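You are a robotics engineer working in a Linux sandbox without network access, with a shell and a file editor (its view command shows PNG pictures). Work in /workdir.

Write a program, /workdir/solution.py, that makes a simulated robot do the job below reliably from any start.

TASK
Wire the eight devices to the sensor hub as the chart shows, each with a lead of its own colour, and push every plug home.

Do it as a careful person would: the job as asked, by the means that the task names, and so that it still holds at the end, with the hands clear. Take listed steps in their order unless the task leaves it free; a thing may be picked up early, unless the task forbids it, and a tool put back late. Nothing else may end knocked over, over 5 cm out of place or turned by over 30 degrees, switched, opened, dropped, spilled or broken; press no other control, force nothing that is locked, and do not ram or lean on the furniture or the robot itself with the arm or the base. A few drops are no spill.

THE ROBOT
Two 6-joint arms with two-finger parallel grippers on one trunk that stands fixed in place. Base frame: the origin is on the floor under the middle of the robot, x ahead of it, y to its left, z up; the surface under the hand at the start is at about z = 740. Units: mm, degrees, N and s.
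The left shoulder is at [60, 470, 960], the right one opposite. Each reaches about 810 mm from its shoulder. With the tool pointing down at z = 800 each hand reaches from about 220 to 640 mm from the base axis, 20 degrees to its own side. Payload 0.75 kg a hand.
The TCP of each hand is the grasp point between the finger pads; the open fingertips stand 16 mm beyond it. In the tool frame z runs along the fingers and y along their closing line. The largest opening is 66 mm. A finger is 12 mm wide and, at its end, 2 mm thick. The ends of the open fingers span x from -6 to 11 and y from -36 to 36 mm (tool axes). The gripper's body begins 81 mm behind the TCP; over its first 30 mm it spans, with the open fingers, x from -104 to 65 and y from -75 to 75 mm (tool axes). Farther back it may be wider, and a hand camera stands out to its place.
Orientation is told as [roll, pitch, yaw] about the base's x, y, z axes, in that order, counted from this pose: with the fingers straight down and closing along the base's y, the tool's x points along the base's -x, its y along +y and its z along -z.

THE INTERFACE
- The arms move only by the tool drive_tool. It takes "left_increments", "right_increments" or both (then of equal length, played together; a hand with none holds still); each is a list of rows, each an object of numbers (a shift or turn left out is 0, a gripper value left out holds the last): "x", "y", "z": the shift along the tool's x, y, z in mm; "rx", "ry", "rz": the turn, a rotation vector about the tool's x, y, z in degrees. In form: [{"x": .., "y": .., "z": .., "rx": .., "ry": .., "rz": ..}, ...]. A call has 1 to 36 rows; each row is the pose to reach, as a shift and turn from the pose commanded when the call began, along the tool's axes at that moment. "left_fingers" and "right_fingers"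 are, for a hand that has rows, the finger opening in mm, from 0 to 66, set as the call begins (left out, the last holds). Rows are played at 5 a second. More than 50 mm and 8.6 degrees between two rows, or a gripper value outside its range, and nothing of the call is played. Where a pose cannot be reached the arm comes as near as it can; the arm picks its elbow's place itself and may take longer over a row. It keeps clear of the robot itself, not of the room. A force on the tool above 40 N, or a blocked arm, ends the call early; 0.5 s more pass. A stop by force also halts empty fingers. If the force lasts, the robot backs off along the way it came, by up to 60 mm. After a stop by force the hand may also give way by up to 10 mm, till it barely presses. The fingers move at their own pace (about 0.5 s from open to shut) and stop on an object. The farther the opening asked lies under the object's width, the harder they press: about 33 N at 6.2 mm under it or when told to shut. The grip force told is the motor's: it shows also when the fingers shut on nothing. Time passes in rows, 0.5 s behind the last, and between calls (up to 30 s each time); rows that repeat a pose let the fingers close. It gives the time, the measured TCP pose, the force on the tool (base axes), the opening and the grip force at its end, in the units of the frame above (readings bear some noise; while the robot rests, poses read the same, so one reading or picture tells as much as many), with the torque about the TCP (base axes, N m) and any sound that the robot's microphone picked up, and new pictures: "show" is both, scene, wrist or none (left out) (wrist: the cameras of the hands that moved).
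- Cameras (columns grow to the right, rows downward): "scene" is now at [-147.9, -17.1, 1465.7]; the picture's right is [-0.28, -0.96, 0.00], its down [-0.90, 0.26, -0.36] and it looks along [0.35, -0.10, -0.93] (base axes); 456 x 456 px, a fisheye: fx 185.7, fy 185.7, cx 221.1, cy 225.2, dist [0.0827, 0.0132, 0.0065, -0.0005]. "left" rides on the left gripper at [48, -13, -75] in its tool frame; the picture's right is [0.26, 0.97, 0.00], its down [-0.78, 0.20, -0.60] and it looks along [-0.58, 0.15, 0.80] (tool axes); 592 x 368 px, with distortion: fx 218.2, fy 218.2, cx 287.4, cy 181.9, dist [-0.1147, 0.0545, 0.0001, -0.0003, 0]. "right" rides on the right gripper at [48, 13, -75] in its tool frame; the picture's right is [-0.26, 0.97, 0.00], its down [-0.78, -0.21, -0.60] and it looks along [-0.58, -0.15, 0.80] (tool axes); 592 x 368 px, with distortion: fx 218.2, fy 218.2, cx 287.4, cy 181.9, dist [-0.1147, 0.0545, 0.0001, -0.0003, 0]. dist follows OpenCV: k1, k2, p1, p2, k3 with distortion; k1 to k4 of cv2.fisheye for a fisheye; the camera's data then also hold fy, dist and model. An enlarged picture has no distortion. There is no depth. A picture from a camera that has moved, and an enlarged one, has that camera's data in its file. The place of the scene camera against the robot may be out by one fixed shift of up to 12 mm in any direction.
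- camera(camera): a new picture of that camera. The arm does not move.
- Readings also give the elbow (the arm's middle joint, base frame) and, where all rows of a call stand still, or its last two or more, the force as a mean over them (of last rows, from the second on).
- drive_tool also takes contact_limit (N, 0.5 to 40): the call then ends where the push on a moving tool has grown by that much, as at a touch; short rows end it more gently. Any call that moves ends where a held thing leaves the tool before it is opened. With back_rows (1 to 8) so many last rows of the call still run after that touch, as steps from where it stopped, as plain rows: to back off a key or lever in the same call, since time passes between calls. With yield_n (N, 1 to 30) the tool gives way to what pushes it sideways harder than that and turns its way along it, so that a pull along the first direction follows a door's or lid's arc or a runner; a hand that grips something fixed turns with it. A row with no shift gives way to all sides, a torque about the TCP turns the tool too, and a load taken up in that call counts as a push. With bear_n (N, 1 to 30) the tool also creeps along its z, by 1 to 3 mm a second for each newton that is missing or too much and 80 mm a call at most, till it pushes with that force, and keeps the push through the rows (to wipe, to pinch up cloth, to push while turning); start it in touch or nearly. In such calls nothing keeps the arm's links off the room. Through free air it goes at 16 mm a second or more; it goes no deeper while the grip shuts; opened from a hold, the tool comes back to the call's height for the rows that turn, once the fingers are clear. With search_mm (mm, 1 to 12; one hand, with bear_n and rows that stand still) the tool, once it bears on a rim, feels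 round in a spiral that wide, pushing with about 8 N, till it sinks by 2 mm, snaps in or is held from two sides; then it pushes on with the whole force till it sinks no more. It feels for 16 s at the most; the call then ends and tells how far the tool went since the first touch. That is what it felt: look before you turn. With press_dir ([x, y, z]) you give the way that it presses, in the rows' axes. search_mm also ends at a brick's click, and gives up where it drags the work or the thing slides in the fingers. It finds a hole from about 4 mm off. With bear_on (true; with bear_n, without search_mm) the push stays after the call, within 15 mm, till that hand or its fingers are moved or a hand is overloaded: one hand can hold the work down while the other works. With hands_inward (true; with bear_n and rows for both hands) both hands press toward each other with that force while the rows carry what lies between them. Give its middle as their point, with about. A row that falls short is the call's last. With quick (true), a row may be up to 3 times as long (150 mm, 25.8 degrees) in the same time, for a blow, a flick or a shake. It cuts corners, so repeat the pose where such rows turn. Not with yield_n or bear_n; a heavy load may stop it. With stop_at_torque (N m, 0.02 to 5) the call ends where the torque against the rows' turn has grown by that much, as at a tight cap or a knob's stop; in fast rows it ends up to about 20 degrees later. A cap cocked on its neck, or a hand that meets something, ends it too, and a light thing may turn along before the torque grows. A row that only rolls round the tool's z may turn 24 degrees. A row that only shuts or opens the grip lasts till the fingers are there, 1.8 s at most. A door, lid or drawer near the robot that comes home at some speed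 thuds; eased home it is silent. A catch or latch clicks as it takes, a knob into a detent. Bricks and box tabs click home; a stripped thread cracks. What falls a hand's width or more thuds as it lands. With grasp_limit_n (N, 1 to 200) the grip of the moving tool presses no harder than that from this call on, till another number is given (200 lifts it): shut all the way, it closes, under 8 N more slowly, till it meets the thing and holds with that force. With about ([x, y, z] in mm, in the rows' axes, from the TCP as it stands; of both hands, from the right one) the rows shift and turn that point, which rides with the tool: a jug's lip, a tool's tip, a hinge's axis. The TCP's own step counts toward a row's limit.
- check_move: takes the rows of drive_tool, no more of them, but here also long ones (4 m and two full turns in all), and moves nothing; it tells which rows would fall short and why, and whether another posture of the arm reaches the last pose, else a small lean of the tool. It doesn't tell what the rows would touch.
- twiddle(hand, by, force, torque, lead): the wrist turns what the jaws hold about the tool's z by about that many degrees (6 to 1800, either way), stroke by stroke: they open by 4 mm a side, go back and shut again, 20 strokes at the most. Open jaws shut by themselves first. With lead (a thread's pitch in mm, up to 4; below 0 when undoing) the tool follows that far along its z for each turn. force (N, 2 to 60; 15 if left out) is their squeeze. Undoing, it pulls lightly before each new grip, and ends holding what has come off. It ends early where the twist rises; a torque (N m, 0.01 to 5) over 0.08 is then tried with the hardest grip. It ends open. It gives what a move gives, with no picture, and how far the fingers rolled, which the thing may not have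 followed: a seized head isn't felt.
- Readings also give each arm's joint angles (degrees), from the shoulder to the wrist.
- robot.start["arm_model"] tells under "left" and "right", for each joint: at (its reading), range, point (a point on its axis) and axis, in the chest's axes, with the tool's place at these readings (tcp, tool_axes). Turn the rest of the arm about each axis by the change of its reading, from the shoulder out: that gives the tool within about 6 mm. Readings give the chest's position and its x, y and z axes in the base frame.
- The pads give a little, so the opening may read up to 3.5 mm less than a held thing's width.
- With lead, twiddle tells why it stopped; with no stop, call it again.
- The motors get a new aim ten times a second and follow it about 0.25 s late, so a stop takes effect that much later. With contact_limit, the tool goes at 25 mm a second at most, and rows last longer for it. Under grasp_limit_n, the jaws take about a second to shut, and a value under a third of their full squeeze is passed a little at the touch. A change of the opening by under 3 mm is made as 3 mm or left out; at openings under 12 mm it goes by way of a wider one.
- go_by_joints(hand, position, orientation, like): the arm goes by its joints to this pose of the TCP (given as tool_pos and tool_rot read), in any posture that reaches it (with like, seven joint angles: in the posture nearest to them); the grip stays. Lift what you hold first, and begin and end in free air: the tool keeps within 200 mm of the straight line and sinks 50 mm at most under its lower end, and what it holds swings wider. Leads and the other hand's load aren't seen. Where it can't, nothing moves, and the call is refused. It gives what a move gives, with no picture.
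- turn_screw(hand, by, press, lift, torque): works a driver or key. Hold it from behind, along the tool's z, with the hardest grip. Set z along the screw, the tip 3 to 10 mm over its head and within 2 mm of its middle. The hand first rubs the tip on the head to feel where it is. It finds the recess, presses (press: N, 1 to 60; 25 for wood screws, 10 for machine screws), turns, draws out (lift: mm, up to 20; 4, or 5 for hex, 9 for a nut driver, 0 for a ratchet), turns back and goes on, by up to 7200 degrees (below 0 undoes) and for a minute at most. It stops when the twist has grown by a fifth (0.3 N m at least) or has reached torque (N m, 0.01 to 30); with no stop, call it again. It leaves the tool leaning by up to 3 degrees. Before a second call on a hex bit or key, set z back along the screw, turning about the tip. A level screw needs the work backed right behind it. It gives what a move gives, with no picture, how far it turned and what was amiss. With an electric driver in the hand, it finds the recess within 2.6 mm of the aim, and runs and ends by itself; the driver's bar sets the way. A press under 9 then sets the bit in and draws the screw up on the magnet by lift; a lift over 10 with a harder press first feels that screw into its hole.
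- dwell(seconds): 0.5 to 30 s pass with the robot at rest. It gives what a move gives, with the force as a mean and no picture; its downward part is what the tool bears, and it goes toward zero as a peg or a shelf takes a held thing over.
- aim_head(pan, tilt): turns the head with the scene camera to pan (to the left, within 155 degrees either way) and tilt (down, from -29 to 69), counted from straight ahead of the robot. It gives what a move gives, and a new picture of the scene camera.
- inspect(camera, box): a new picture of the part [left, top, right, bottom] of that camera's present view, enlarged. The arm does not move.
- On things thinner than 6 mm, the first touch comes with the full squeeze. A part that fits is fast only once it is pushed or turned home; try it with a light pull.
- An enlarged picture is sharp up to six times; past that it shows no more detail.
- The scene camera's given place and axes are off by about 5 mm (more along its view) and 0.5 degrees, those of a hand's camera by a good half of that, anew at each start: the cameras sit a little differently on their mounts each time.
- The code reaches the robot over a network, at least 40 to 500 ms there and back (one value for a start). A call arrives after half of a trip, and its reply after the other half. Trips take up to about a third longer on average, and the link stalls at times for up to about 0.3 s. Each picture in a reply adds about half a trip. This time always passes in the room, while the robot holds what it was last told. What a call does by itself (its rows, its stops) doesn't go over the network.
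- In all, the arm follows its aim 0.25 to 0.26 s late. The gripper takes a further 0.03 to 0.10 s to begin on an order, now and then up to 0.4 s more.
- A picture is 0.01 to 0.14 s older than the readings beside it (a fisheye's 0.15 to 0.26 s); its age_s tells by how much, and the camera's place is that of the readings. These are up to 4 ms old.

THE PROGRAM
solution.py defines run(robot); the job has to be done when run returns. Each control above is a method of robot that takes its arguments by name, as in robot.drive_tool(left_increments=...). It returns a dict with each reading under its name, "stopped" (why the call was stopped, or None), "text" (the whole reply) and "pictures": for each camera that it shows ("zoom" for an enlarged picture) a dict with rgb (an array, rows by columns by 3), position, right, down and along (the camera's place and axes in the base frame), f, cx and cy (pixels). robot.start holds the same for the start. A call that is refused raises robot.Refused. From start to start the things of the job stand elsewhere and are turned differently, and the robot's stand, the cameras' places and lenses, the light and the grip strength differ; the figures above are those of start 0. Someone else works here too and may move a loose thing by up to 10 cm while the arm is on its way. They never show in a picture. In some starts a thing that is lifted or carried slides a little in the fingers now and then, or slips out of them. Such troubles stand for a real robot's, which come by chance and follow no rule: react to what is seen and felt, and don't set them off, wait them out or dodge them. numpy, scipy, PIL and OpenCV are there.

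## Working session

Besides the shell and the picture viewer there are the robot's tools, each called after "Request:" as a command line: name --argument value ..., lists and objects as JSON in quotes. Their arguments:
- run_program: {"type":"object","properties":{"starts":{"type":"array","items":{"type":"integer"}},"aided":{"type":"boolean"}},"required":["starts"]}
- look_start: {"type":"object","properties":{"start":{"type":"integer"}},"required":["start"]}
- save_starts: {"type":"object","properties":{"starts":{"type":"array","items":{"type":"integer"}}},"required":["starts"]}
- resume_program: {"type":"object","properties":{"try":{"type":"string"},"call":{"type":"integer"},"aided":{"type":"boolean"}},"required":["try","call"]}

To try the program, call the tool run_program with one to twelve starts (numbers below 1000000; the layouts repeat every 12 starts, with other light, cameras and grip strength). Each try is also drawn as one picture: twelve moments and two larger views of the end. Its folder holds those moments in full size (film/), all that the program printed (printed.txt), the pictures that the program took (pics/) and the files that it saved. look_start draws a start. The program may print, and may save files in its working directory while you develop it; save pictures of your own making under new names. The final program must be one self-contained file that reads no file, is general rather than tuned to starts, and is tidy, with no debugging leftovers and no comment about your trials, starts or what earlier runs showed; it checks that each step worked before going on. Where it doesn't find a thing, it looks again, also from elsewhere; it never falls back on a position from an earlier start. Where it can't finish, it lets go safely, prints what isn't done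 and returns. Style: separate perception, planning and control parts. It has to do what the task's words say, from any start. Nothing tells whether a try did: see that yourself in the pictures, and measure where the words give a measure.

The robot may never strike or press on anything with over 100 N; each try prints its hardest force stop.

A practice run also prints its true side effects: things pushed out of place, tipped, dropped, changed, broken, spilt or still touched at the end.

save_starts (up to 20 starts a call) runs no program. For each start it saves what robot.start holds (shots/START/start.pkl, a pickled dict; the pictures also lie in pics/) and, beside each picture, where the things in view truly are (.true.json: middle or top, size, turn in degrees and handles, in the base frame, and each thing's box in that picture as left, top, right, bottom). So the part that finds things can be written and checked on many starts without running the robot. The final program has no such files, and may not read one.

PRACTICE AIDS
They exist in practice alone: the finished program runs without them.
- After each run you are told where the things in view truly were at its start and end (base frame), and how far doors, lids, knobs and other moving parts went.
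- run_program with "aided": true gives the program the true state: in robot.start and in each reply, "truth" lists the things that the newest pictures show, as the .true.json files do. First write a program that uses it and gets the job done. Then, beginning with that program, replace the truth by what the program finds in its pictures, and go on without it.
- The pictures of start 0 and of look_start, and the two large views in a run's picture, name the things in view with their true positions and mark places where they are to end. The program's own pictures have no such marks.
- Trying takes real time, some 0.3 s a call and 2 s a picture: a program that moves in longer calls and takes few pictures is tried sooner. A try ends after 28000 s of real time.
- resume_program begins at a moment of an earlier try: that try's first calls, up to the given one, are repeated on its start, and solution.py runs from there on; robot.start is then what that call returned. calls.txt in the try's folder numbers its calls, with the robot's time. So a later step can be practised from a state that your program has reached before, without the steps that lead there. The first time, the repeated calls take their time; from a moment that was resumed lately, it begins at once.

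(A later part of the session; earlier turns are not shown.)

```bash
cd /workdir; cat src/25_leads.py src/28_close.py
```

```text
# ======================================================================================
# Perception: the leads on the table
# ======================================================================================

@dataclass(eq=False)
class Plug:
    """A plug's middle and the unit vector towards its tip."""
    centre: np.ndarray
    axis: np.ndarray
    score: float = 1.0
    socket: float = None

    @classmethod
    def seated(cls, y):
        return cls(socket_point(y) + (SEAT_DEPTH - PLUG_HALF) * X, X, socket=y)

    @property
    def heading(self):
        return math.degrees(math.atan2(self.axis[1], self.axis[0]))

    def at(self, along):
        return self.centre + np.multiply.outer(along, self.axis)

    def moved(self, frame):
        return Plug(apply(frame, self.centre), frame[:3, :3] @ self.axis, self.score)


@dataclass(eq=False)
class Lead:
    colour: str
    plugs: list
    link: Link = None
    cable: np.ndarray = None
    roam: float = 8.0
    cost: float = 0.0
    failures: int = 0

    def loose(self):
        return [plug for plug in self.plugs if plug.socket is None]


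def plug_radius(along):
    return np.interp(along, *PLUG_OUTLINE.T, left=CABLE_RADIUS, right=0.0)


class TableMap:
    """The table in front of the rack as seen from above."""
    STEP = 1.5
    RIDGE_ANGLES = 18
    HIDDEN_BEFORE_X = -318.0

    def __init__(self, views):
        self.grid = Grid.level(-165, 0, 195, 530, self.STEP, PLUG_RADIUS)
        fine = Grid(self.grid.point(-0.25, -0.25), self.grid.down / 2, self.grid.right / 2, 2 * np.array(self.grid.shape))
        image, seen = mosaic(views, fine)
        self.image = cv2.resize(image, self.grid.shape[::-1], interpolation=cv2.INTER_AREA)
        self.seen = seen[::2, ::2] & (self.grid.points()[..., 0] > self.HIDDEN_BEFORE_X)
        self.eye = views[0].eye
        self.light = np.log(self.image.max(2) + 12.0).astype(np.float32)
        self.light[~seen[::2, ::2]] = np.median(self.light[self.seen])
        self.yellow = yellowness(self.image)
        self.ridges = self._ridges()
        self.plugs = self._plugs()

    def _kernel_axes(self, heading, size):
        x, y = -np.mgrid[-size:size + 1, -size:size + 1] * self.STEP
        cos, sin = direction(heading)[:2]
        return x * cos + y * sin, y * cos - x * sin

    def _ridges(self):
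        """For each colour and direction, how much each place looks like a piece of cable (0 to 1)."""
        table = cv2.morphologyEx(cv2.medianBlur(self.light, 5), cv2.MORPH_OPEN, np.ones((17, 17), np.uint8))
        table = cv2.blur(table, (17, 17))
        yellow = np.clip((self.yellow - 0.2) / 0.3, 0, 1)
        layers = {'yellow': yellow, 'grey': np.clip((self.light - table - 0.08) / 0.3, 0, 1) * (1 - yellow)}
        ridges = {colour: [] for colour in layers}
        for heading in np.arange(self.RIDGE_ANGLES) * 180 / self.RIDGE_ANGLES:
            along, across = self._kernel_axes(heading, 7)
            middle, *sides = (np.exp(-(along / 5.5) ** 2 - ((across - t) / 1.2) ** 2) for t in (0, -4.5, 4.5))
            for colour, layer in layers.items():
                core, left, right = (cv2.filter2D(layer, -1, k / k.sum()) for k in (middle, *sides))
                ridges[colour].append(core - 0.45 * np.minimum(left, right) - 0.25 * np.maximum(left, right))
        return {colour: np.clip(np.array(stack) / 0.75, 0, 1) for colour, stack in ridges.items()}

    def _plugs(self):
        """Whatever looks like a loose plug, by colour. A doubtful one is listed both ways round."""
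        light = self.light - self.light.mean()
        headings, scores = np.arange(0, 360, 10), []
        for heading in headings:
            along, across = self._kernel_axes(heading, 29)
            inside = np.clip((plug_radius(along) - np.abs(across)) / self.STEP + 0.5, 0, 1) * (along < PLUG_HALF)
            weight = (np.abs(across) < 13) * (np.abs(along + 3) < 37) * np.where((along > 6.5) & (inside > 0), 0.6, 1.0)
            shape = inside - (inside * weight).sum() / weight.sum()
            spread = cv2.filter2D(light ** 2, -1, weight) - cv2.filter2D(light, -1, weight) ** 2 / weight.sum()
            norm = np.sqrt((shape ** 2 * weight).sum() * (np.maximum(spread, 0) + weight.sum() * 0.05 ** 2))
            scores.append(cv2.filter2D(light, -1, shape * weight) / norm)
        scores = np.array(scores)
        tops = (scores == ndimage.maximum_filter(scores, (7, 11, 11), mode=('wrap', 'nearest', 'nearest'))) & (scores > 0.45)
        found = {'yellow': [], 'grey': []}
        for k, i, j in sorted(zip(*np.nonzero(tops)), key=lambda index: -scores[index]):
            before, top, after = scores[[k - 1, k, (k + 1) % len(headings)], i, j]
            heading = headings[k] + 5 * (after - before) / (2 * top - before - after + 1e-9)
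            plug = Plug(self.grid.point(i, j), direction(heading), float(top))
            body = self.cells(plug.at(np.arange(-14, 5, 2.0)))
            if plug.at(np.array([-20, 20]))[:, 0].max() < -5 and self.seen[body].all():
                colour = colour_name(self.image[body])
                fan = heading + np.arange(-24, 25, 6)
                tails = plug.at(-PLUG_HALF) - np.multiply.outer([6, 12, 18, 24], direction(fan))
                plug.score -= 0.35 * self.lack_of_cable(colour, tails, fan).min(1).mean()
                found[colour].append(plug)
        return {colour: sorted((plug for plug in plugs if plug.score > 0.45), key=lambda plug: -plug.score)[:14]
                for colour, plugs in found.items()}

    def cells(self, points):
        return tuple(np.clip(np.round(v).astype(int), 0, n - 1) for v, n in zip(self.grid.pixel(points), self.grid.shape))

    def lack_of_cable(self, colour, points, headings):
        """0 where a cable of this colour runs through the point along the heading, 1 where none does."""
        cells = self.cells(points)
        layer = np.round(np.asarray(headings) * self.RIDGE_ANGLES / 180).astype(int) % self.RIDGE_ANGLES
        return np.where(self.seen[cells], (1 - self.ridges[colour][(layer, *cells)]) ** 2, 0.2)

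    def flatten(self, points):
        """Where points above the table show on the map."""
        sight = points - self.eye
        return self.eye + sight * (PLUG_RADIUS - self.eye[2]) / sight[..., 2:]


class Trail:
    """The likely courses of a cable from a plug to about its middle, found by a beam search."""
    STRIDE, WIDTH, LEEWAY = 4.0, 400, 10
    BENDS = np.array([0, -4, 4, -9, 9, -16, 16, -26, 26.0])

    def __init__(self, table, plug, colour):
        start, behind = table.flatten(plug.at(np.array([-PLUG_HALF, -PLUG_HALF - 5])))
        heading = Plug(start, behind - start).heading
        places = start + np.outer([0, -1.5, 1.5, -3, 3], direction(heading + 90))
        headings, turning, costs = np.full(5, heading), np.zeros(5), np.zeros(5)
        self.half = int((CABLE_LENGTH / 2 + (0 if plug.socket is None else 30)) / self.STRIDE)
        self.history, ends, self.end_index = [], [], []
        for count in range(self.half + self.LEEWAY):
            parents = np.repeat(np.arange(len(places)), len(self.BENDS))
            bends = np.tile(self.BENDS, len(places))
            headings = headings[parents] + bends
            places = places[parents] + self.STRIDE * direction(headings)
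            costs = (costs[parents] + table.lack_of_cable(colour, places, headings)
                     + (bends / 35) ** 2 + ((bends - turning[parents]) / 30) ** 2)
            order = np.argsort(costs)
            cells = np.round(places[:, :2] / 3) @ (1e5, 1e2) + np.round(headings % 360 / 12)
            keep = order[np.sort(np.unique(cells[order], return_index=True)[1])[:self.WIDTH]]
            places, headings, turning, costs = places[keep], headings[keep], bends[keep], costs[keep]
            self.history.append((places, parents[keep]))
            surplus = np.full(len(keep), (count + 1 - self.half) * self.STRIDE / 14)
            state = np.c_[places[:, :2] / 3, direction(headings)[:, :2] * 4, np.sqrt(costs), surplus]
            if count + 1 == self.half:
                self.middle = state
            if count + self.LEEWAY >= self.half:
                ends.append(state)
                self.end_index += [(count, k) for k in range(len(keep))]
        self.ends = cKDTree(np.vstack(ends))

    def _course(self, count, index):
        course = []
        for places, parents in self.history[count::-1]:
            course.append(places[index])
            index = parents[index]
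        return np.array(course[::-1])

    def join(self, other):
        """Cost and course of the best cable from this plug to the other's."""
        gaps, partners = other.ends.query(self.middle * (1, 1, -1, -1, 0, 0), distance_upper_bound=8.0)
        costs = gaps ** 2 + self.middle[:, 4] ** 2
        best = costs.argmin()
        if not np.isfinite(costs[best]):
            return np.inf, None
        return costs[best], np.vstack([self._course(self.half - 1, best), other._course(*other.end_index[partners[best]])[::-1]])


def overlapping(first, second):
    along = np.linspace(-14, 14, 8)
    return np.linalg.norm(first.at(along)[:, None] - second.at(along), axis=2).min() < 7


def cheapest_disjoint(choices, clash):
    """One (cost, plugs, ...) from each list such that no two plugs clash and the sum of costs is least."""
    partial = [(0.0, (), ())]
    for options in choices:
        partial = sorted(((cost + option[0], used + option[1], chosen + (option,))
                          for cost, used, chosen in partial for option in options
                          if not any((a, b) in clash for a in used for b in option[1])),
                         key=lambda entry: entry[0])[:300]
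    return partial[0][2] if partial else ()


class LeadFinder:
    """Tells which plugs on a map of the table belong to which lead of one colour."""
    WORST_CABLE, UNSEEN = 30.0, 26.0

    def __init__(self, table, colour):
        self.table, self.colour = table, colour
        self.plugs = table.plugs[colour]
        self.trails = {plug: Trail(table, plug, colour) for plug in self.plugs}
        self.clash = {(a, b) for a in self.plugs for b in self.plugs if overlapping(a, b)}
        self.cables = {}

    def _cable(self, first, second):
        if (first, second) not in self.cables:
            if first not in self.trails:
                self.trails[first] = Trail(self.table, first, self.colour)
            cost, course = self.trails[first].join(self.trails[second])
            self.cables[first, second] = (cost, course) if cost < self.WORST_CABLE else (self.WORST_CABLE, None)
        return self.cables[first, second]

    def _pairs(self):
        return [pair for pair in itertools.combinations(self.plugs, 2) if pair not in self.clash]

    @staticmethod
    def _doubt(plug):
        return 35 * max(0.82 - plug.score, 0)

    def discover(self, count):
        """So many leads, of which nothing is known yet; the two plugs of an unused lead lie close."""
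        options = []
        for pair in self._pairs():
            cost, course = self._cable(*pair)
            apart = np.linalg.norm(pair[0].centre - pair[1].centre)
            if course is not None:
                options.append((cost + sum(map(self._doubt, pair)) + min(apart, 200) / 30, pair, course))
        chosen = cheapest_disjoint([options] * count, self.clash)
        return [Lead(self.colour, list(pair), cable=course) for _, pair, course in chosen]

    def _options(self, lead):
        def moved(old, new):
            shift = np.linalg.norm(new.centre - old.centre) + 25 * np.linalg.norm(new.axis - old.axis)
            return self._doubt(new) + 5 * math.log1p(shift / lead.roam)

        options, loose = [], lead.loose()
        if len(loose) == 2:
            for pair in self._pairs():
                cost, course = self._cable(*pair)
                for order in (pair, pair[::-1]):
                    options.append((cost + sum(map(moved, loose, order)), order, order, course))
            for plug, k in itertools.product(self.plugs, (0, 1)):
                order = (plug, None) if k == 0 else (None, plug)
                options.append((moved(loose[k], plug) + self.UNSEEN, (plug,), order, None))
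        else:
            seated = next(plug for plug in lead.plugs if plug.socket is not None)
            for plug in self.plugs:
                cost, course = self._cable(seated, plug)
                options.append((cost + moved(loose[0], plug), (plug,), (plug,), course))
        options = sorted(options, key=lambda option: option[0])[:25]
        return options + [(self.UNSEEN * (len(loose) + 0.5), (), (None,) * len(loose), None)]

    def update(self, leads):
        """Gives known leads the plugs that fit the cables' courses and their last places best."""
        chosen = cheapest_disjoint([self._options(lead) for lead in leads], self.clash)
        for lead, (cost, _, found, course) in zip(leads, chosen):
            for old, new in zip(lead.loose(), found):
                old.score = 0.0 if new is None else new.score
                if new is not None:
                    old.centre, old.axis = new.centre, new.axis
            lead.cable, lead.cost = course, cost
            if None not in found:
                lead.roam = Lead.roam


# ======================================================================================
# Perception: a plug or a socket at close range
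# ======================================================================================

def bilinear(image, pixels):
    pixels = np.asarray(pixels, np.float32)
    values = cv2.remap(image, pixels.reshape(len(pixels), -1, 2), None, cv2.INTER_LINEAR)
    return values.reshape(pixels.shape[:-1] + image.shape[2:])


class Edges:
    """How strong an edge runs across a given direction anywhere in a picture, from 0 to 1."""

    def __init__(self, view, blur):
        image = cv2.GaussianBlur(np.log(view.rgb + np.float32(10)), (0, 0), blur)
        dv, du = (blur * slope for slope in np.gradient(image, axis=(0, 1)))
        self.tensor = np.dstack([(du * du).mean(2), 2 * (du * dv).mean(2), (dv * dv).mean(2)])

    def across(self, pixels, normals):
        """For pixels of shape (points, trials, 2) and one normal for each point."""
        weights = np.c_[normals[:, 0] ** 2, normals.prod(1), normals[:, 1] ** 2]
        slope = np.sqrt(np.maximum((bilinear(self.tensor, pixels) * weights[:, None]).sum(-1), 0))
        return slope / (slope + 0.04)


class PlugContour:
    """The rims and flanks that a plug shows to a camera above and behind it."""
    RIMS = ((27.6, 4.5), (17.3, 7.5), (6.4, 7.3), (-16.4, 4.9), (-27.5, 3.0))
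    FLANKS = ((22.5, 26.5), (8.0, 16.0), (-13.0, 5.0), (-26.5, -21.0))

    @classmethod
    def curves(cls, plug, eye):
        offset = eye - plug.centre
        offset = offset - plug.axis * (offset @ plug.axis)
        up = unit(offset)
        side = np.cross(plug.axis, up)

        def surface(along, radius, angle):
            return plug.at(along) + np.reshape(radius, (-1, 1)) * (np.outer(np.cos(angle), up) + np.outer(np.sin(angle), side))

        curves = [surface(along, radius, np.linspace(-1.15, 1.15, 16)) for along, radius in cls.RIMS]
        for ends, sign in itertools.product(cls.FLANKS, (-1, 1)):
            along = np.linspace(*ends, 8)
            radius = plug_radius(along)
            curves.append(surface(along, radius, sign * np.arccos(radius / np.linalg.norm(offset))))
        return curves

    @classmethod
    def project(cls, plug, view):
        """Pixels along the contour and the normals there."""
        curves = [view.project(curve) for curve in cls.curves(plug, view.eye)]
        tangents = unit(np.vstack([np.gradient(curve, axis=0) for curve in curves]))
        return np.vstack(curves), tangents[:, ::-1] * (1, -1)


def nearest_edges(edges, pixels, normals, reach):
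    """The offset of the best edge along each normal, and its strength."""
    offsets = np.linspace(-reach, reach, 41)
    strength = edges.across(pixels[:, None] + offsets[:, None] * normals[:, None], normals)
    tops = np.pad((strength[:, 1:-1] >= strength[:, :-2]) & (strength[:, 1:-1] > strength[:, 2:]), ((0, 0), (1, 1)))
    best = (strength * tops * np.exp(-(offsets / reach) ** 2)).argmax(1)
    index = np.arange(len(pixels))
    return offsets[best], (strength * tops)[index, best]


def fit_plug(view, guess, up, spread, reach):
    """Fits a plug's contour to an enlarged picture.

    The spread tells how far the guess may be out: along the plug, sideways and in the
    direction up (mm), then in yaw and pitch (degrees). The score is the share of the
    contour that was found.
    """
    side = unit(np.cross(up, guess.axis))
    frame = np.array([guess.axis, side, np.cross(guess.axis, side)])
    spread = np.array(spread, float)
    scale = view.focal[0] / np.linalg.norm(guess.centre - view.eye)

    def varied(values):
        return Plug(guess.centre + values[:3] @ frame, unit(np.r_[1, np.tan(np.radians(values[3:]))] @ frame))

    def settle(values):
        for window in (1.2, 0.8, 0.5, 0.35):
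            pixels, normals = PlugContour.project(varied(values), view)
            offsets, strength = nearest_edges(fine, pixels, normals, window * scale)
            targets = pixels + offsets[:, None] * normals

            def errors(trial):
                return ((PlugContour.project(varied(trial), view)[0] - targets) * normals).sum(1) / scale

            slopes = np.array([errors(values + 0.1 * d) - errors(values) for d in np.eye(5)]).T / 0.1
            misses, step = errors(values), np.zeros(5)
            for _ in range(6):
                weights = strength / (1 + ((misses + slopes @ step) / (0.3 * window)) ** 2) / 0.3 ** 2
                normal = slopes.T @ (slopes * weights[:, None]) + np.diag(spread ** -2)
                step = -np.linalg.solve(normal, slopes.T @ (weights * misses) + values / spread ** 2)
            values = values + step
        pixels, normals = PlugContour.project(varied(values), view)
        offsets, strength = nearest_edges(fine, pixels, normals, 0.5 * scale)
        plug = varied(values)
        plug.score = float(np.mean(np.minimum(strength / 0.3, 1) * np.exp(-(offsets / (0.3 * scale)) ** 2)))
        return plug.score - 0.004 * ((values / spread) ** 2).sum(), plug

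    coarse, fine = Edges(view, 0.35 * scale), Edges(view, max(0.11 * scale, 1.0))
    shifts = np.array(list(itertools.product(np.arange(-reach, reach + 0.1, 0.5), repeat=2)))
    starts = []
    for angles in itertools.product(*(np.arange(-2 * s // 3 + 1, 2 * s // 3 + 1) * 3.0 for s in spread[3:])):
        values = np.r_[0, 0, 0, angles]
        pixels, normals = PlugContour.project(varied(values), view)
        slopes = np.array([PlugContour.project(varied(values + d), view)[0] - pixels for d in np.eye(5)[:2]])
        scores = coarse.across(pixels[:, None] + np.einsum('sk,kpc->psc', shifts, slopes), normals).mean(0)
        starts.append((scores.max(), np.r_[shifts[scores.argmax()], 0, angles]))
    starts.sort(key=lambda start: -start[0])
    return max((settle(values) for _, values in starts[:3]), key=lambda result: result[0])[1]


def find_hole(view, y, plug):
    """Sideways and upward offset of a socket's hole from where it is expected, or None.

    The held plug may hide a part of it.
    """
    step, reach = 0.15, 4.5
    size, shift = int((reach + HOLE_RADIUS) / step) + 2, int(reach / step)
    grid = Grid.upright(y, SOCKET_Z, size * step, size * step, step)
    points = grid.points()
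    image = cv2.GaussianBlur(np.log(view.sample(points)[0].max(2) + np.float32(10)), (0, 0), 1.3)
    sight = unit(points - view.eye)
    hidden = np.zeros(grid.shape, bool)
    for along in np.arange(5.0, PLUG_HALF - 1, 2.0):
        hidden |= np.linalg.norm(np.cross(sight, plug.at(along) - view.eye), axis=2) < plug_radius(along)
    slopes = np.array(np.gradient(image)) * ~hidden
    votes, angles = 0.0, np.radians(np.arange(0, 360, 6))
    for outward in np.c_[np.cos(angles), np.sin(angles)]:
        slope = np.tensordot(outward, slopes, 1)
        centre = size + outward[::-1] * HOLE_RADIUS / step
        votes += cv2.getRectSubPix((np.maximum(slope, 0) / (np.abs(slope) + 0.05)).astype(np.float32),
                                   (2 * shift + 1,) * 2, tuple(centre)) / len(angles)
    i, j, score = peak(votes)
    return (grid.point(i + size - shift, j + size - shift) - socket_point(y))[1:] if score > 0.18 else None
```

```bash
cd /workdir; cat dev/rec.py dev/v1.py dev/draw.py; cat src/20_rack.py; ls runs/017_start22 runs/017_start22/film; du -sh runs/017*
```

```text
import pickle, time, traceback, random
np.set_printoptions(suppress=True,linewidth=200,precision=2)
class Rec:
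    def __init__(s,robot): s._r=robot; s.start=robot.start; s.Refused=robot.Refused; s.n=0; s.clock=0; s.last=robot.start; s.log=[]
    def __getattr__(s,n):
        f=getattr(s._r,n)
        def g(**k):
            r=f(**k); s.n+=1; s.clock=r.get('clock',s.clock)
            if 'left_tool_pos' in r: s.last=r
            s.log.append((n,k,{a:b for a,b in r.items() if a not in('pictures','arm_model')}))
            h=[l for l in r.get('text','').split('\n') if 'heard' in l]
            if h or r.get('stopped'): note('   !',h,r.get('stopped'))
            return r
        return g
G={}
def note(*a):
    if 'out' not in G: G['out']=open('out.txt','w')
    print(G['robot'].n,'%.0fs'%G['robot'].clock,*a,file=G['out'],flush=True)
def keep(tag,**k):
    if 'data' not in G: G['data']=open('data.pkl','wb')
    pickle.dump(dict(tag=tag,n=G['robot'].n,**k),G['data']); G['data'].flush()
def pv(v): return dict(v.__dict__,rgb=cv2.imencode('.png',v.rgb)[1])
def pl(p): return (p.centre,p.axis,p.score,p.socket)
def ps(p): return '(%.0f,%.0f,%.0f h%.0f s%.2f)'%(*p.centre,p.heading,p.score) if p.socket is None else '[%d]'%p.socket
def pleads(L): return [dict(colour=l.colour,plugs=[pl(p) for p in l.plugs],link=l.link and (l.link.device,l.link.port),cable=l.cable,roam=l.roam,cost=l.cost) for l in L]
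def hook(owner,name,before=None,after=None):
    d=owner if isinstance(owner,dict) else None; f=d[name] if d else getattr(owner,name)
    def g(*a,**k):
        if before: before(*a,**k)
        r=f(*a,**k)
        if after: after(r,*a,**k)
        return r
    if d: d[name]=g
    else: setattr(owner,name,g)
def _fit(r,v,g,up,sp,reach): keep('fit',view=pv(v),guess=pl(g),up=up,spread=sp,reach=reach,result=pl(r),truth=G['robot'].last.get('truth')); note('  fit',r.centre-g.centre,np.degrees(r.axis-g.axis),'z %.1f score %.2f'%(r.centre[2],r.score))
hook(globals(),'fit_plug',after=_fit)
hook(globals(),'find_hole',after=lambda r,v,y,p:note('  hole',r,'tip',p.at(27.5)-socket_point(y)))
hook(TableMap,'__init__',before=lambda s,views:keep('table',views=[pv(v) for v in views],leads=pleads(G['job'].leads)))
def _leads(r,job,*a,**k):
    keep('leads',leads=pleads(job.leads))
    note('leads',' | '.join('%d:'%(DEVICE_Y.index(l.link.device)+1)+' '.join(map(ps,l.plugs))+' c%.0f'%l.cost for l in sorted(job.leads,key=lambda l:-l.link.device) if l.loose()))
hook(Job,'survey',after=_leads); hook(Job,'prepare',after=_leads)
hook(Job,'__init__',before=lambda s,r:G.update(job=s))
hook(Hand,'calibrate',after=lambda r,h,*a:note('calibrated',[len(s[2]) for s in h.arm.calibration.sights],h.arm.calibration.values))
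def _pick(h,p,c,g,*a): note('PICK',h.arm.side,c,ps(p),'lean',g.lean,'roll',g.roll,g.socket_roll,'cost %.1f'%g.cost)
hook(Hand,'pick',before=_pick,after=lambda r,h,*a:note('  width',h.arm.width))
hook(Hand,'seat',before=lambda h,y,r:note('SEAT',y),after=lambda r,h,*a:note('SEATED'))
hook(Hand,'lay',before=lambda h,p,*a:note('LAY',ps(p)))
def _F(a): return np.array(G['robot'].last[a.side+'_ft_force'])
hook(Arm,'move',after=lambda r,a,*g,**k:note('    move',g[-1][:3,3],'miss',r,'F',_F(a),'trim',a.motors.trim[:3],'j4 %.0f'%a.joints[4]))
hook(Arm,'press',after=lambda r,a,st,pt:note('    press',st[-1][1],'tip',apply(a.tool,pt),'goal',apply(st[-1][0],pt),'F',_F(a)))
hook(Trouble,'__init__',before=lambda s,*a:note('TROUBLE',*a))
_run=run
def run(robot):
    G['robot']=robot=Rec(robot)
    try: _run(robot)
    except Exception: note(traceback.format_exc()); raise
    finally: keep('log',log=robot.log,start={k:v for k,v in robot.start.items() if k!='pictures'}); note('END')
def end_rank(plug,socket):
    if 'mode' not in G: G['mode']=random.SystemRandom().choice(['device','hub']); note('MODE',G['mode'])
    return (socket in PORT_Y)==(G['mode']=='device')
def draw_map(T,leads,sc=2):
    im=cv2.resize(T.image,None,fx=sc,fy=sc,interpolation=cv2.INTER_CUBIC)[...,::-1].copy()
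    px=lambda p:(np.stack(T.grid.pixel(p)[::-1],-1)*sc+.5).astype(np.int32)
    for n,l in enumerate(leads):
        if l.cable is not None and l.loose(): cv2.polylines(im,[px(l.cable)],False,(255,0,0))
        for p in l.loose():
            cv2.arrowedLine(im,tuple(px(p.centre)),tuple(px(p.at(27.5))),(0,0,255) if p.score else (255,0,255),1); cv2.putText(im,f'{n}',tuple(px(p.at(32.))),0,.45,(0,255,0))
    return im
# ======================================================================================
# Perception: the rack and the chart
# ======================================================================================

def socket_point(y):
    return np.array([0.0, y, SOCKET_Z])


def find_hub(view):
    """Rough pose of the rack in the base frame, from the row of white rings on the hub."""
    step = 1.5
    grid = Grid.level(560, 0, 180, 420, step, TABLE_Z + SOCKET_Z)
    radii = np.hypot(*np.mgrid[-9:10, -9:10]) * step
    ring = ndimage.gaussian_filter(((radii > HOLE_RADIUS) & (radii < RING_RADIUS)).astype(np.float32), 0.7)
    rings = cv2.matchTemplate(np.pad(tone(view.sample(grid.points())[0]), 9, 'edge'), ring, cv2.TM_CCOEFF_NORMED)
    rings = ndimage.maximum_filter(rings, 3) + 0.1 * rings
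    best = (0.0, None)
    for heading in np.arange(-15.0, 15.1, 1.0):
        along = direction(heading + 90)[:2] / step
        row = np.array([np.roll(rings, np.round(y * along).astype(int), (0, 1)) for y in PORT_Y])
        i, j, score = peak((row.mean(0) + row.min(0)) / 2)
        if score > best[0]:
            best = (score, pose(grid.point(i, j) - SOCKET_Z * Z, turn(heading * Z)))
    return best[1] if best[0] > 0.45 else None


def find_holes(view, reach):
    """(point, pixel) of each empty socket that shows within reach of where it is expected."""
    step, size = 0.25, 36
    radii = np.hypot(*np.mgrid[-size:size + 1, -size:size + 1]) * step
    disc = np.clip(2 * (radii - HOLE_RADIUS) + 0.5, 0, 1).astype(np.float32)
    found = []
    for y in DEVICE_Y + PORT_Y:
        grid = Grid.upright(y, SOCKET_Z, size * step + reach, size * step + reach, step)
        image, inside = view.sample(grid.points())
        if inside.all():
            i, j, score = peak(cv2.matchTemplate(image.max(2).astype(np.float32), disc, cv2.TM_CCOEFF_NORMED))
            if score > 0.7:
                found.append((socket_point(y), view.project(grid.point(i + size, j + size))))
    return found


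def fit_head(views, rough):
    """The transform that takes the head camera's views into the rack frame, fitted to the sockets."""
    start = inverse(rough)
    eye = pose(apply(start, views[0].eye))

    def frame(values):
        return eye @ small_pose(values) @ inverse(eye) @ start

    values = np.zeros(6)
    for reach in (9, 9, 4):
        holes = [(view, *hole) for view in views for hole in find_holes(view.moved(frame(values)), reach)]
        if len(holes) < 8:
            return None

        def errors(trial):
            misses = [view.moved(frame(trial)).project(point) - pixel for view, point, pixel in holes]
            return np.r_[np.ravel(misses) / 0.2, trial / (40, 40, 40, 0.4, 0.4, 3)]

        values = least_squares(errors, values, loss='soft_l1').x
    return frame(values) if len({point[1] for _, point, _ in holes}) >= 14 else None


class Face:
    """The look of the rack's face, by which a hand camera finds its own place."""
    STEP = 0.5

    def __init__(self, views):
        self.grid = Grid.upright(0, SOCKET_Z + 20, 480, 75, self.STEP)
        self.texture = tone(mosaic(views, self.grid)[0])
        self.patches = [(y, SOCKET_Z + dz, width, height) for y in PORT_Y
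                        for dz, width, height in ((0, 13, 13), (24, 12, 8), (36, 12, 8))]
        self.patches += [(y, SOCKET_Z, 9, 9) for y in DEVICE_Y]
        self.patches += [(y + dy, SOCKET_Z + dz, 10, 9) for y in DEVICE_Y for dy in (-19, 0, 19) for dz in (26, 43)]

    def _correlate(self, view, reach):
        image, inside = view.sample(self.grid.points())
        image, reach = tone(image), int(reach / self.STEP)
        for y, z, width, height in self.patches:
            point = np.array([0.0, y, z])
            i, j = (int(round(v)) for v in self.grid.pixel(point))
            a, b = int(height / self.STEP), int(width / self.STEP)
            patch = np.s_[i - a:i + a + 1, j - b:j + b + 1]
            if inside[patch].all() and unit(point - view.eye)[0] > 0.4:
                around = image[i - a - reach:i + a + reach + 1, j - b - reach:j + b + reach + 1]
                yield point, cv2.matchTemplate(around, self.texture[patch], cv2.TM_CCOEFF_NORMED)

    def _offset(self, i, j, scores):
        middle = (len(scores) - 1) / 2
        return self.grid.point(i - middle, j - middle) - self.grid.corner

    def match(self, view):
        """Points of the face and the pixels at which the view shows them, or None."""
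        votes = sum(ndimage.maximum_filter(np.maximum(scores - 0.55, 0), 9) for _, scores in self._correlate(view, 34))
        if np.isscalar(votes):
            return None
        eye = pose(view.eye)
        values = np.r_[-self._offset(*peak(ndimage.gaussian_filter(votes, 2))[:2], votes), 0, 0, 0]

        def placed(trial):
            return view.moved(eye @ small_pose(trial) @ inverse(eye))

        for reach, least in ((9, 0.7), (4, 0.8), (2, 0.85)):
            points, pixels = [], []
            for point, scores in self._correlate(placed(values), reach):
                i, j, score = peak(scores)
                if score > least:
                    points.append(point)
                    pixels.append(placed(values).project(point + self._offset(i, j, scores)))
            if len(points) < 6:
                return None
            values = least_squares(
                lambda trial: np.r_[(placed(trial).project(points) - pixels).ravel() / 0.3, trial[:3] / 30, trial[3:] / 8],
                values, loss='soft_l1').x
        good = np.linalg.norm(placed(values).project(points) - pixels, axis=1) < 0.7
        return (np.array(points)[good], np.array(pixels)[good]) if good.sum() >= 6 else None


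@dataclass
class Link:
    """One row of the chart: the places of a device's socket and of its port, and the lead's colour."""
    device: float
    port: float
    colour: str

    def __str__(self):
        return (f'the {self.colour} lead from device {DEVICE_Y.index(self.device) + 1} from the left '
                f'to port {PORT_Y.index(self.port) + 1}')


CHART_X = 95.0
CHART_CELLS = [(y, z) for y in (177.0, -130.0) for z in (286.0, 251.0, 216.0, 181.5)]
LABEL_LINES_Z = (84.0, 70.0)


def text_strip(views, grid, height=20):
    """The line of dark text on a grid, cut to its extent and scaled to a fixed height."""
    image = mosaic(views, grid)[0].max(2).astype(np.float32)
    ink, paper = np.percentile(image, (4, 85))
    dark = image < 0.6 * ink + 0.4 * paper
    labels, _ = ndimage.label(dark)
    dark &= ~np.isin(labels, np.r_[labels[0], labels[-1]])
    rows, columns = np.nonzero(dark)
    if len(rows) < 50:
        raise Trouble('a name cannot be read')
    cut = image[rows.min():rows.max() + 1, columns.min():columns.max() + 1]
    return cv2.resize(np.clip((paper - cut) / (paper - ink), 0, 1), (height * cut.shape[1] // len(cut), height))


def read_chart(views):
    """Finds each device's label among the chart's rows, which run from port 1 to port 8."""
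    def signature(strip):
        strip = ndimage.gaussian_filter(cv2.resize(strip, (220, 20)), (1.2, 2.2))
        return unit((strip - strip.mean()).ravel())

    rows = [signature(text_strip(views, Grid.upright(y, z, 90, 14, 0.5, CHART_X))) for y, z in CHART_CELLS]
    labels = []
    for y in DEVICE_Y:
        first, second = (text_strip(views, Grid.upright(y, z, 27.5, 7.5, 0.25)) for z in LABEL_LINES_Z)
        labels.append(signature(np.hstack([first, np.zeros((20, 9)), second])))
    likeness = np.array(labels) @ np.array(rows).T
    devices, ports = linear_sum_assignment(-likeness)
    if likeness[devices, ports].mean() < 0.55:
        raise Trouble('the labels do not match the chart')
    links = []
    for device, port in zip(devices, ports):
        y, z = CHART_CELLS[port]
        chip = mosaic(views, Grid.upright(y - 130, z, 30, 9, 1.0, CHART_X))[0]
        links.append(Link(DEVICE_Y[device], PORT_Y[port], colour_name(chip)))
    return links


runs/017_start22:
calls.txt
data.pkl
film
film.png
out.txt
pics
printed.txt
solution.py

runs/017_start22/film:
00_0s.png
01_37s.png
02_77s.png
03_133s.png
04_197s.png
05_278s.png
06_385s.png
07_530s.png
08_690s.png
09_853s.png
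10_999s.png
11_1128s.png
50M	runs/017_start18
30M	runs/017_start19
40M	runs/017_start20
24M	runs/017_start21
80M	runs/017_start22
60M	runs/017_start23
79M	runs/017_start24
78M	runs/017_start25
```

View /workdir/runs/017_start22/film.png

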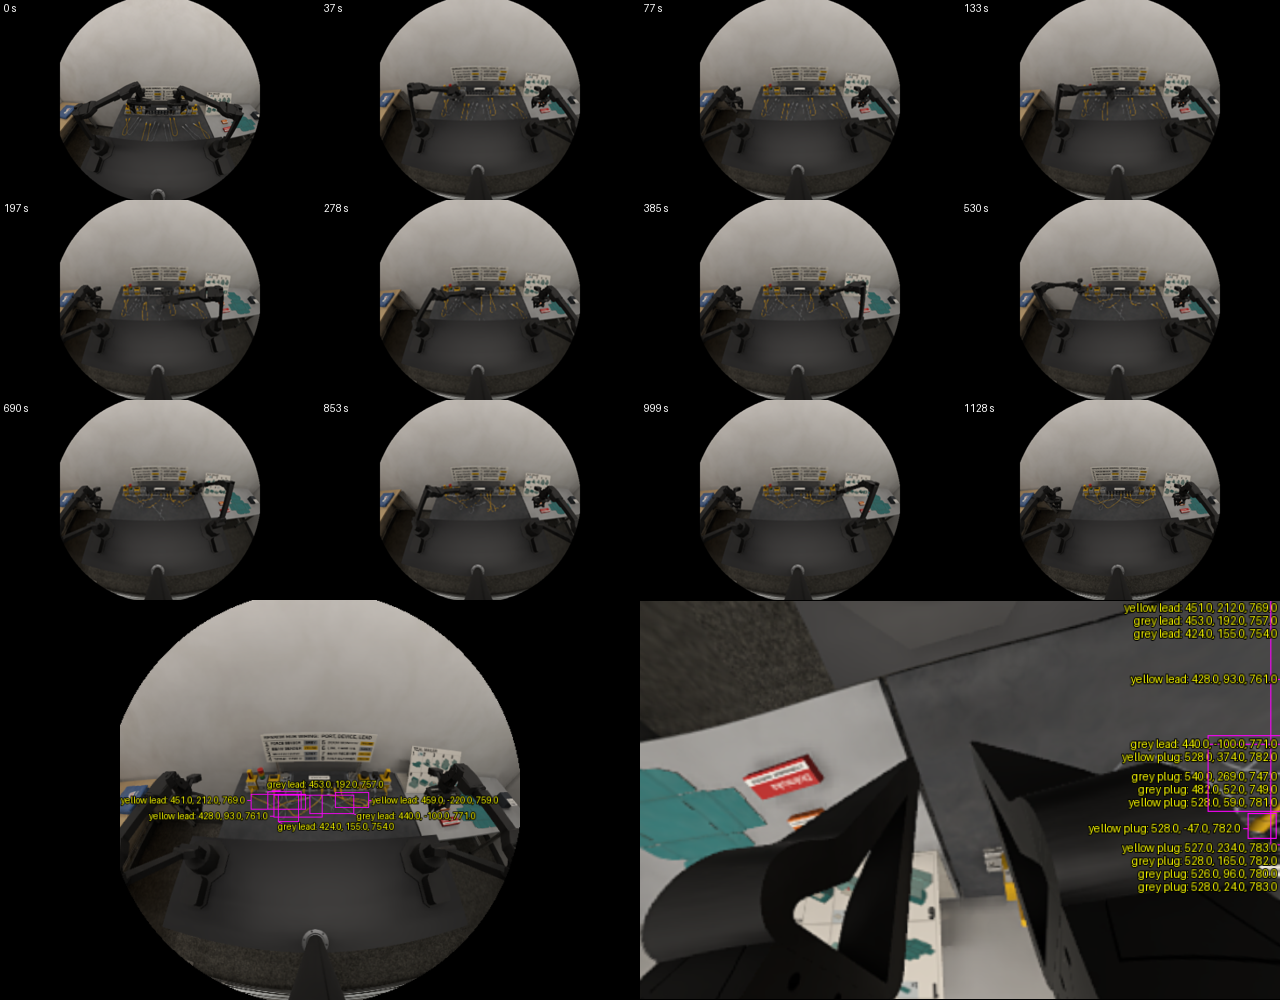

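```bash
cd /workdir; for s in 22 25; do echo == $s; grep -v -E "^[0-9]+ [0-9]+s +(move|fit|hole|press|width)" runs/017_start$s/out.txt | cut -c1-330 | grep -v leads; done
```

```text
== 22
28 44s calibrated [9, 9, 13, 17, 13, 10] [ 0.78  0.13  0.62 -2.39  0.94 -0.48 -0.   -0.16 -0.72 -0.02  0.46  0.   -0.06  0.76 -0.92 -0.16 -0.09 -0.05  2.34 -5.13 -0.03  0.03  0.02 -0.05]
45 76s calibrated [14, 9, 14, 18, 13, 10] [ 1.13  0.33 -0.85 -3.22 -1.36 -0.78  0.   -0.01  0.71 -0.53 -0.04 -0.    3.01 -0.59  1.87 -0.13  0.22  0.1  -5.53 -1.35 -0.48  0.04  0.    0.06]
48 76s MODE hub
48 76s PICK left grey (-128,30,7 h-20 s0.84) lean 25 roll 0 0 cost 0.1
55 94s SEAT 126.0
63 106s    ! ['heard: snap'] None
66 112s SEATED
70 115s PICK left grey (-87,30,7 h-62 s0.74) lean 25 roll 0 0 cost 0.0
77 133s SEAT 195.0
85 147s    ! ['heard: snap'] None
88 152s SEATED
92 155s PICK right grey (-150,-28,7 h9 s0.81) lean 28 roll 0 35 cost 2.9
99 172s SEAT 54.0
107 186s    ! [] stopped in row 2 (right hand): the arm was blocked; the commanded pose is now the measured one
107 186s TROUBLE the right arm was stopped (stopped in row 2 (right hand): the arm was blocked; the commanded pose is now the measured one)
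108 187s LAY (-151,-27,8 h8 s0.81)
118 201s PICK right yellow (-52,-103,7 h0 s0.84) lean 25 roll 0 0 cost 0.0
125 219s SEAT -126.0
132 230s    ! ['heard: snap'] None
135 235s SEATED
139 238s PICK right yellow (-33,-138,7 h10 s0.65) lean 36 roll 8 0 cost 8.8
141 246s TROUBLE a plug is not where it was seen
148 255s PICK left yellow (-110,156,7 h9 s0.76) lean 28 roll 0 -35 cost 5.1
155 272s SEAT -18.0
162 284s    ! ['heard: snap'] None
165 290s SEATED
169 293s PICK left yellow (-116,173,7 h48 s0.79) lean 25 roll 0 0 cost 0.0
176 311s SEAT 265.0
185 325s    ! ['heard: snap'] None
188 330s SEATED
192 333s PICK right grey (-177,-238,7 h38 s0.73) lean 16 roll 0 16 cost 2.6
199 349s SEAT -54.0
208 364s    ! ['heard: snap'] None
211 370s SEATED
215 373s PICK right grey (-144,-298,7 h-71 s0.81) lean 25 roll 0 0 cost 0.0
222 391s SEAT -335.0
231 406s    ! ['heard: snap'] None
234 411s SEATED
238 414s PICK left grey (-72,244,7 h-20 s0.71) lean 22 roll 0 -35 cost 2.3
245 432s SEAT 18.0
251 443s    ! [] stopped in row 8 (left hand): the held thing left the tool; the commanded pose is now the measured one
251 443s TROUBLE the left arm was stopped (stopped in row 8 (left hand): the held thing left the tool; the commanded pose is now the measured one)
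259 452s PICK left yellow (-69,378,7 h-9 s0.81) lean 19 roll 0 -16 cost 1.2
266 469s SEAT 90.0
275 485s    ! ['heard: snap'] None
278 490s SEATED
282 493s PICK left yellow (-160,300,7 h80 s0.83) lean 25 roll 0 0 cost 0.0
289 511s SEAT 405.0
297 525s    ! ['heard: snap'] None
300 530s SEATED
304 533s PICK right yellow (-147,-385,7 h42 s0.84) lean 25 roll 0 0 cost 0.0
311 550s SEAT -90.0
318 564s    ! ['heard: snap'] None
321 569s SEATED
325 572s PICK right yellow (-160,-280,7 h-80 s0.85) lean 25 roll 0 0 cost 0.0
332 590s SEAT -405.0
427 724s TROUBLE a plug does not go into its socket
428 725s LAY (-161,-280,9 h-82 s0.85)
437 739s PICK right yellow (-160,-272,7 h-60 s0.87) lean 25 roll 0 0 cost 0.0
444 756s SEAT -405.0
485 814s    ! [] stopped in row 2 (right hand): the force on the tool passed its limit at 40 N (the readings are from after the stop); the commanded pose is now the measured one
485 814s TROUBLE the right arm was stopped (stopped in row 2 (right hand): the force on the tool passed its limit at 40 N (the readings are from after the stop); the commanded pose is now the measured one)
486 816s LAY (-160,-273,8 h-63 s0.87)
496 830s PICK left grey (-162,72,7 h40 s0.63) lean 25 roll 0 -23 cost 1.1
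503 848s SEAT 54.0
511 861s    ! ['heard: snap'] None
514 867s SEATED
518 870s PICK right grey (-104,-58,7 h-71 s0.79) lean 19 roll 8 0 cost 2.8
525 888s SEAT -195.0
534 904s    ! ['heard: snap'] None
537 909s SEATED
541 911s PICK left grey (-52,98,7 h-50 s0.81) lean 28 roll 0 -29 cost 7.3
545 924s TROUBLE the fingers landed on something
552 932s PICK right yellow (-153,-277,7 h-50 s0.86) lean 25 roll 0 0 cost 0.0
559 949s SEAT -405.0
605 1014s    ! ['heard: snap'] None
606 1015s    ! ['heard: pop'] None
628 1045s    ! ['heard: snap'] None
631 1050s SEATED
635 1053s PICK right grey (-45,38,7 h40 s0.49) lean 32 roll 0 23 cost 2.0
637 1062s TROUBLE a plug is not where it was seen
644 1071s PICK right grey (-45,38,7 h40 s0.50) lean 32 roll 0 23 cost 2.0
646 1082s TROUBLE a plug is not where it was seen
653 1090s PICK right grey (-45,38,7 h40 s0.49) lean 32 roll 0 23 cost 2.0
655 1100s TROUBLE a plug is not where it was seen
662 1109s PICK right grey (-45,38,7 h40 s0.50) lean 32 roll 0 23 cost 2.0
664 1118s TROUBLE a plug is not where it was seen
671 1127s END
== 25
28 40s calibrated [12, 17, 9, 15, 19, 21, 8, 10] [ 0.46 -0.18  0.45 -1.71  0.59 -0.55 -0.    0.18 -0.18  0.17  0.38  0.   -1.13  1.9  -5.37 -0.46  0.16  0.15  6.95 -3.69 -0.1   0.36 -0.14 -0.29]
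45 67s calibrated [10, 17, 9, 16, 16, 24, 12, 10] [-0.01 -0.28  0.51 -1.24  0.4  -0.29  0.    0.02  0.15 -0.38 -0.22  0.   -0.96  3.22  3.24  0.18  0.    0.01  5.54  0.61 -0.23 -0.02 -0.05  0.23]
48 67s MODE hub
48 67s PICK left grey (-80,65,7 h0 s0.78) lean 25 roll 0 -8 cost 0.1
55 83s SEAT 126.0
64 95s    ! ['heard: snap'] None
67 100s SEATED
71 103s PICK left grey (-38,32,7 h-40 s0.84) lean 28 roll 0 0 cost 0.4
78 119s SEAT 195.0
85 129s    ! ['heard: snap'] None
88 134s SEATED
92 136s PICK right grey (-93,-50,7 h10 s0.80) lean 25 roll 0 35 cost 2.4
99 151s SEAT 54.0
106 161s    ! ['heard: snap'] None
109 166s SEATED
113 170s PICK right grey (-66,-136,7 h-31 s0.85) lean 25 roll 0 0 cost 0.0
120 185s SEAT -195.0
129 197s    ! ['heard: snap'] None
132 202s SEATED
136 204s PICK right yellow (-118,-176,7 h-52 s0.75) lean 25 roll 0 0 cost 1.4
143 219s SEAT -126.0
151 231s    ! ['heard: snap'] None
154 235s SEATED
158 238s PICK right yellow (-66,-204,7 h-32 s0.81) lean 25 roll 0 0 cost 0.0
165 252s SEAT -265.0
169 258s    ! ['heard: pop'] None
175 266s    ! ['heard: snap'] None
178 270s SEATED
179 273s    ! ['heard: pop'] None
182 273s PICK left yellow (-56,176,7 h-12 s0.76) lean 28 roll 0 -35 cost 3.8
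189 287s SEAT -18.0
211 317s    ! [] stopped in row 2 (left hand): the force on the tool passed its limit at 40 N (the readings are from after the stop); the commanded pose is now the measured one
211 317s TROUBLE the left arm was stopped (stopped in row 2 (left hand): the force on the tool passed its limit at 40 N (the readings are from after the stop); the commanded pose is now the measured one)
212 318s LAY (-56,177,7 h-12 s0.76)
222 331s PICK right grey (-51,-236,7 h-21 s0.58) lean 25 roll 0 8 cost 0.1
229 346s SEAT -54.0
237 357s    ! ['heard: snap'] None
240 362s SEATED
244 365s PICK right grey (-66,-278,7 h-49 s0.81) lean 25 roll 8 0 cost 1.8
251 380s SEAT -335.0
318 459s TROUBLE a plug does not go into its socket
319 460s LAY (-66,-277,7 h-46 s0.81)
328 471s PICK left grey (-116,274,7 h12 s0.79) lean 28 roll 0 -29 cost 2.0
335 485s SEAT 18.0
342 497s    ! ['heard: snap'] None
345 502s SEATED
349 505s PICK left grey (-129,298,7 h70 s0.76) lean 25 roll 0 0 cost 0.0
356 521s SEAT 335.0
365 534s    ! ['heard: snap'] None
368 538s SEATED
372 541s PICK right yellow (-48,-376,7 h-10 s0.88) lean 22 roll 0 0 cost 0.3
379 556s SEAT -90.0
387 568s    ! ['heard: snap'] None
390 573s SEATED
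394 576s PICK right yellow (-72,-296,7 h-49 s0.87) lean 22 roll 0 0 cost 2.3
401 591s SEAT -405.0
409 603s    ! ['heard: snap'] None
412 607s SEATED
416 609s PICK left yellow (-48,376,7 h18 s0.83) lean 25 roll 0 -16 cost 0.4
423 624s SEAT 90.0
432 638s    ! ['heard: snap'] None
435 643s SEATED
439 646s PICK left yellow (-50,382,7 h59 s0.86) lean 25 roll 0 0 cost 1.7
444 658s TROUBLE the fingers landed on something
451 664s PICK left yellow (-52,378,7 h59 s0.82) lean 22 roll 0 0 cost 1.4
458 679s SEAT 405.0
468 693s    ! ['heard: snap'] None
471 697s SEATED
475 700s PICK left yellow (-33,260,7 h19 s0.78) lean 28 roll 0 0 cost 0.2
482 716s SEAT 265.0
492 729s    ! ['heard: snap'] None
495 734s SEATED
499 736s PICK left yellow (-60,221,7 h90 s0.81) lean 32 roll -8 -35 cost 12.9
501 744s TROUBLE a plug is not where it was seen
508 752s PICK left yellow (-60,221,7 h90 s0.81) lean 32 roll -8 -35 cost 13.0
510 761s TROUBLE a plug is not where it was seen
517 769s PICK left yellow (-60,221,7 h90 s0.82) lean 32 roll -8 -35 cost 13.0
519 777s TROUBLE a plug is not where it was seen
526 785s PICK left yellow (-60,221,7 h90 s0.81) lean 32 roll -8 -35 cost 13.0
528 795s TROUBLE a plug is not where it was seen
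535 803s PICK left yellow (-60,221,7 h90 s0.82) lean 32 roll -8 -35 cost 13.0
537 812s TROUBLE a plug is not where it was seen
544 820s PICK left yellow (-60,221,7 h90 s0.81) lean 32 roll -8 -35 cost 13.0
546 828s TROUBLE a plug is not where it was seen
553 836s PICK left yellow (-60,221,7 h90 s0.82) lean 32 roll -8 -35 cost 13.0
555 845s TROUBLE a plug is not where it was seen
562 853s END
```

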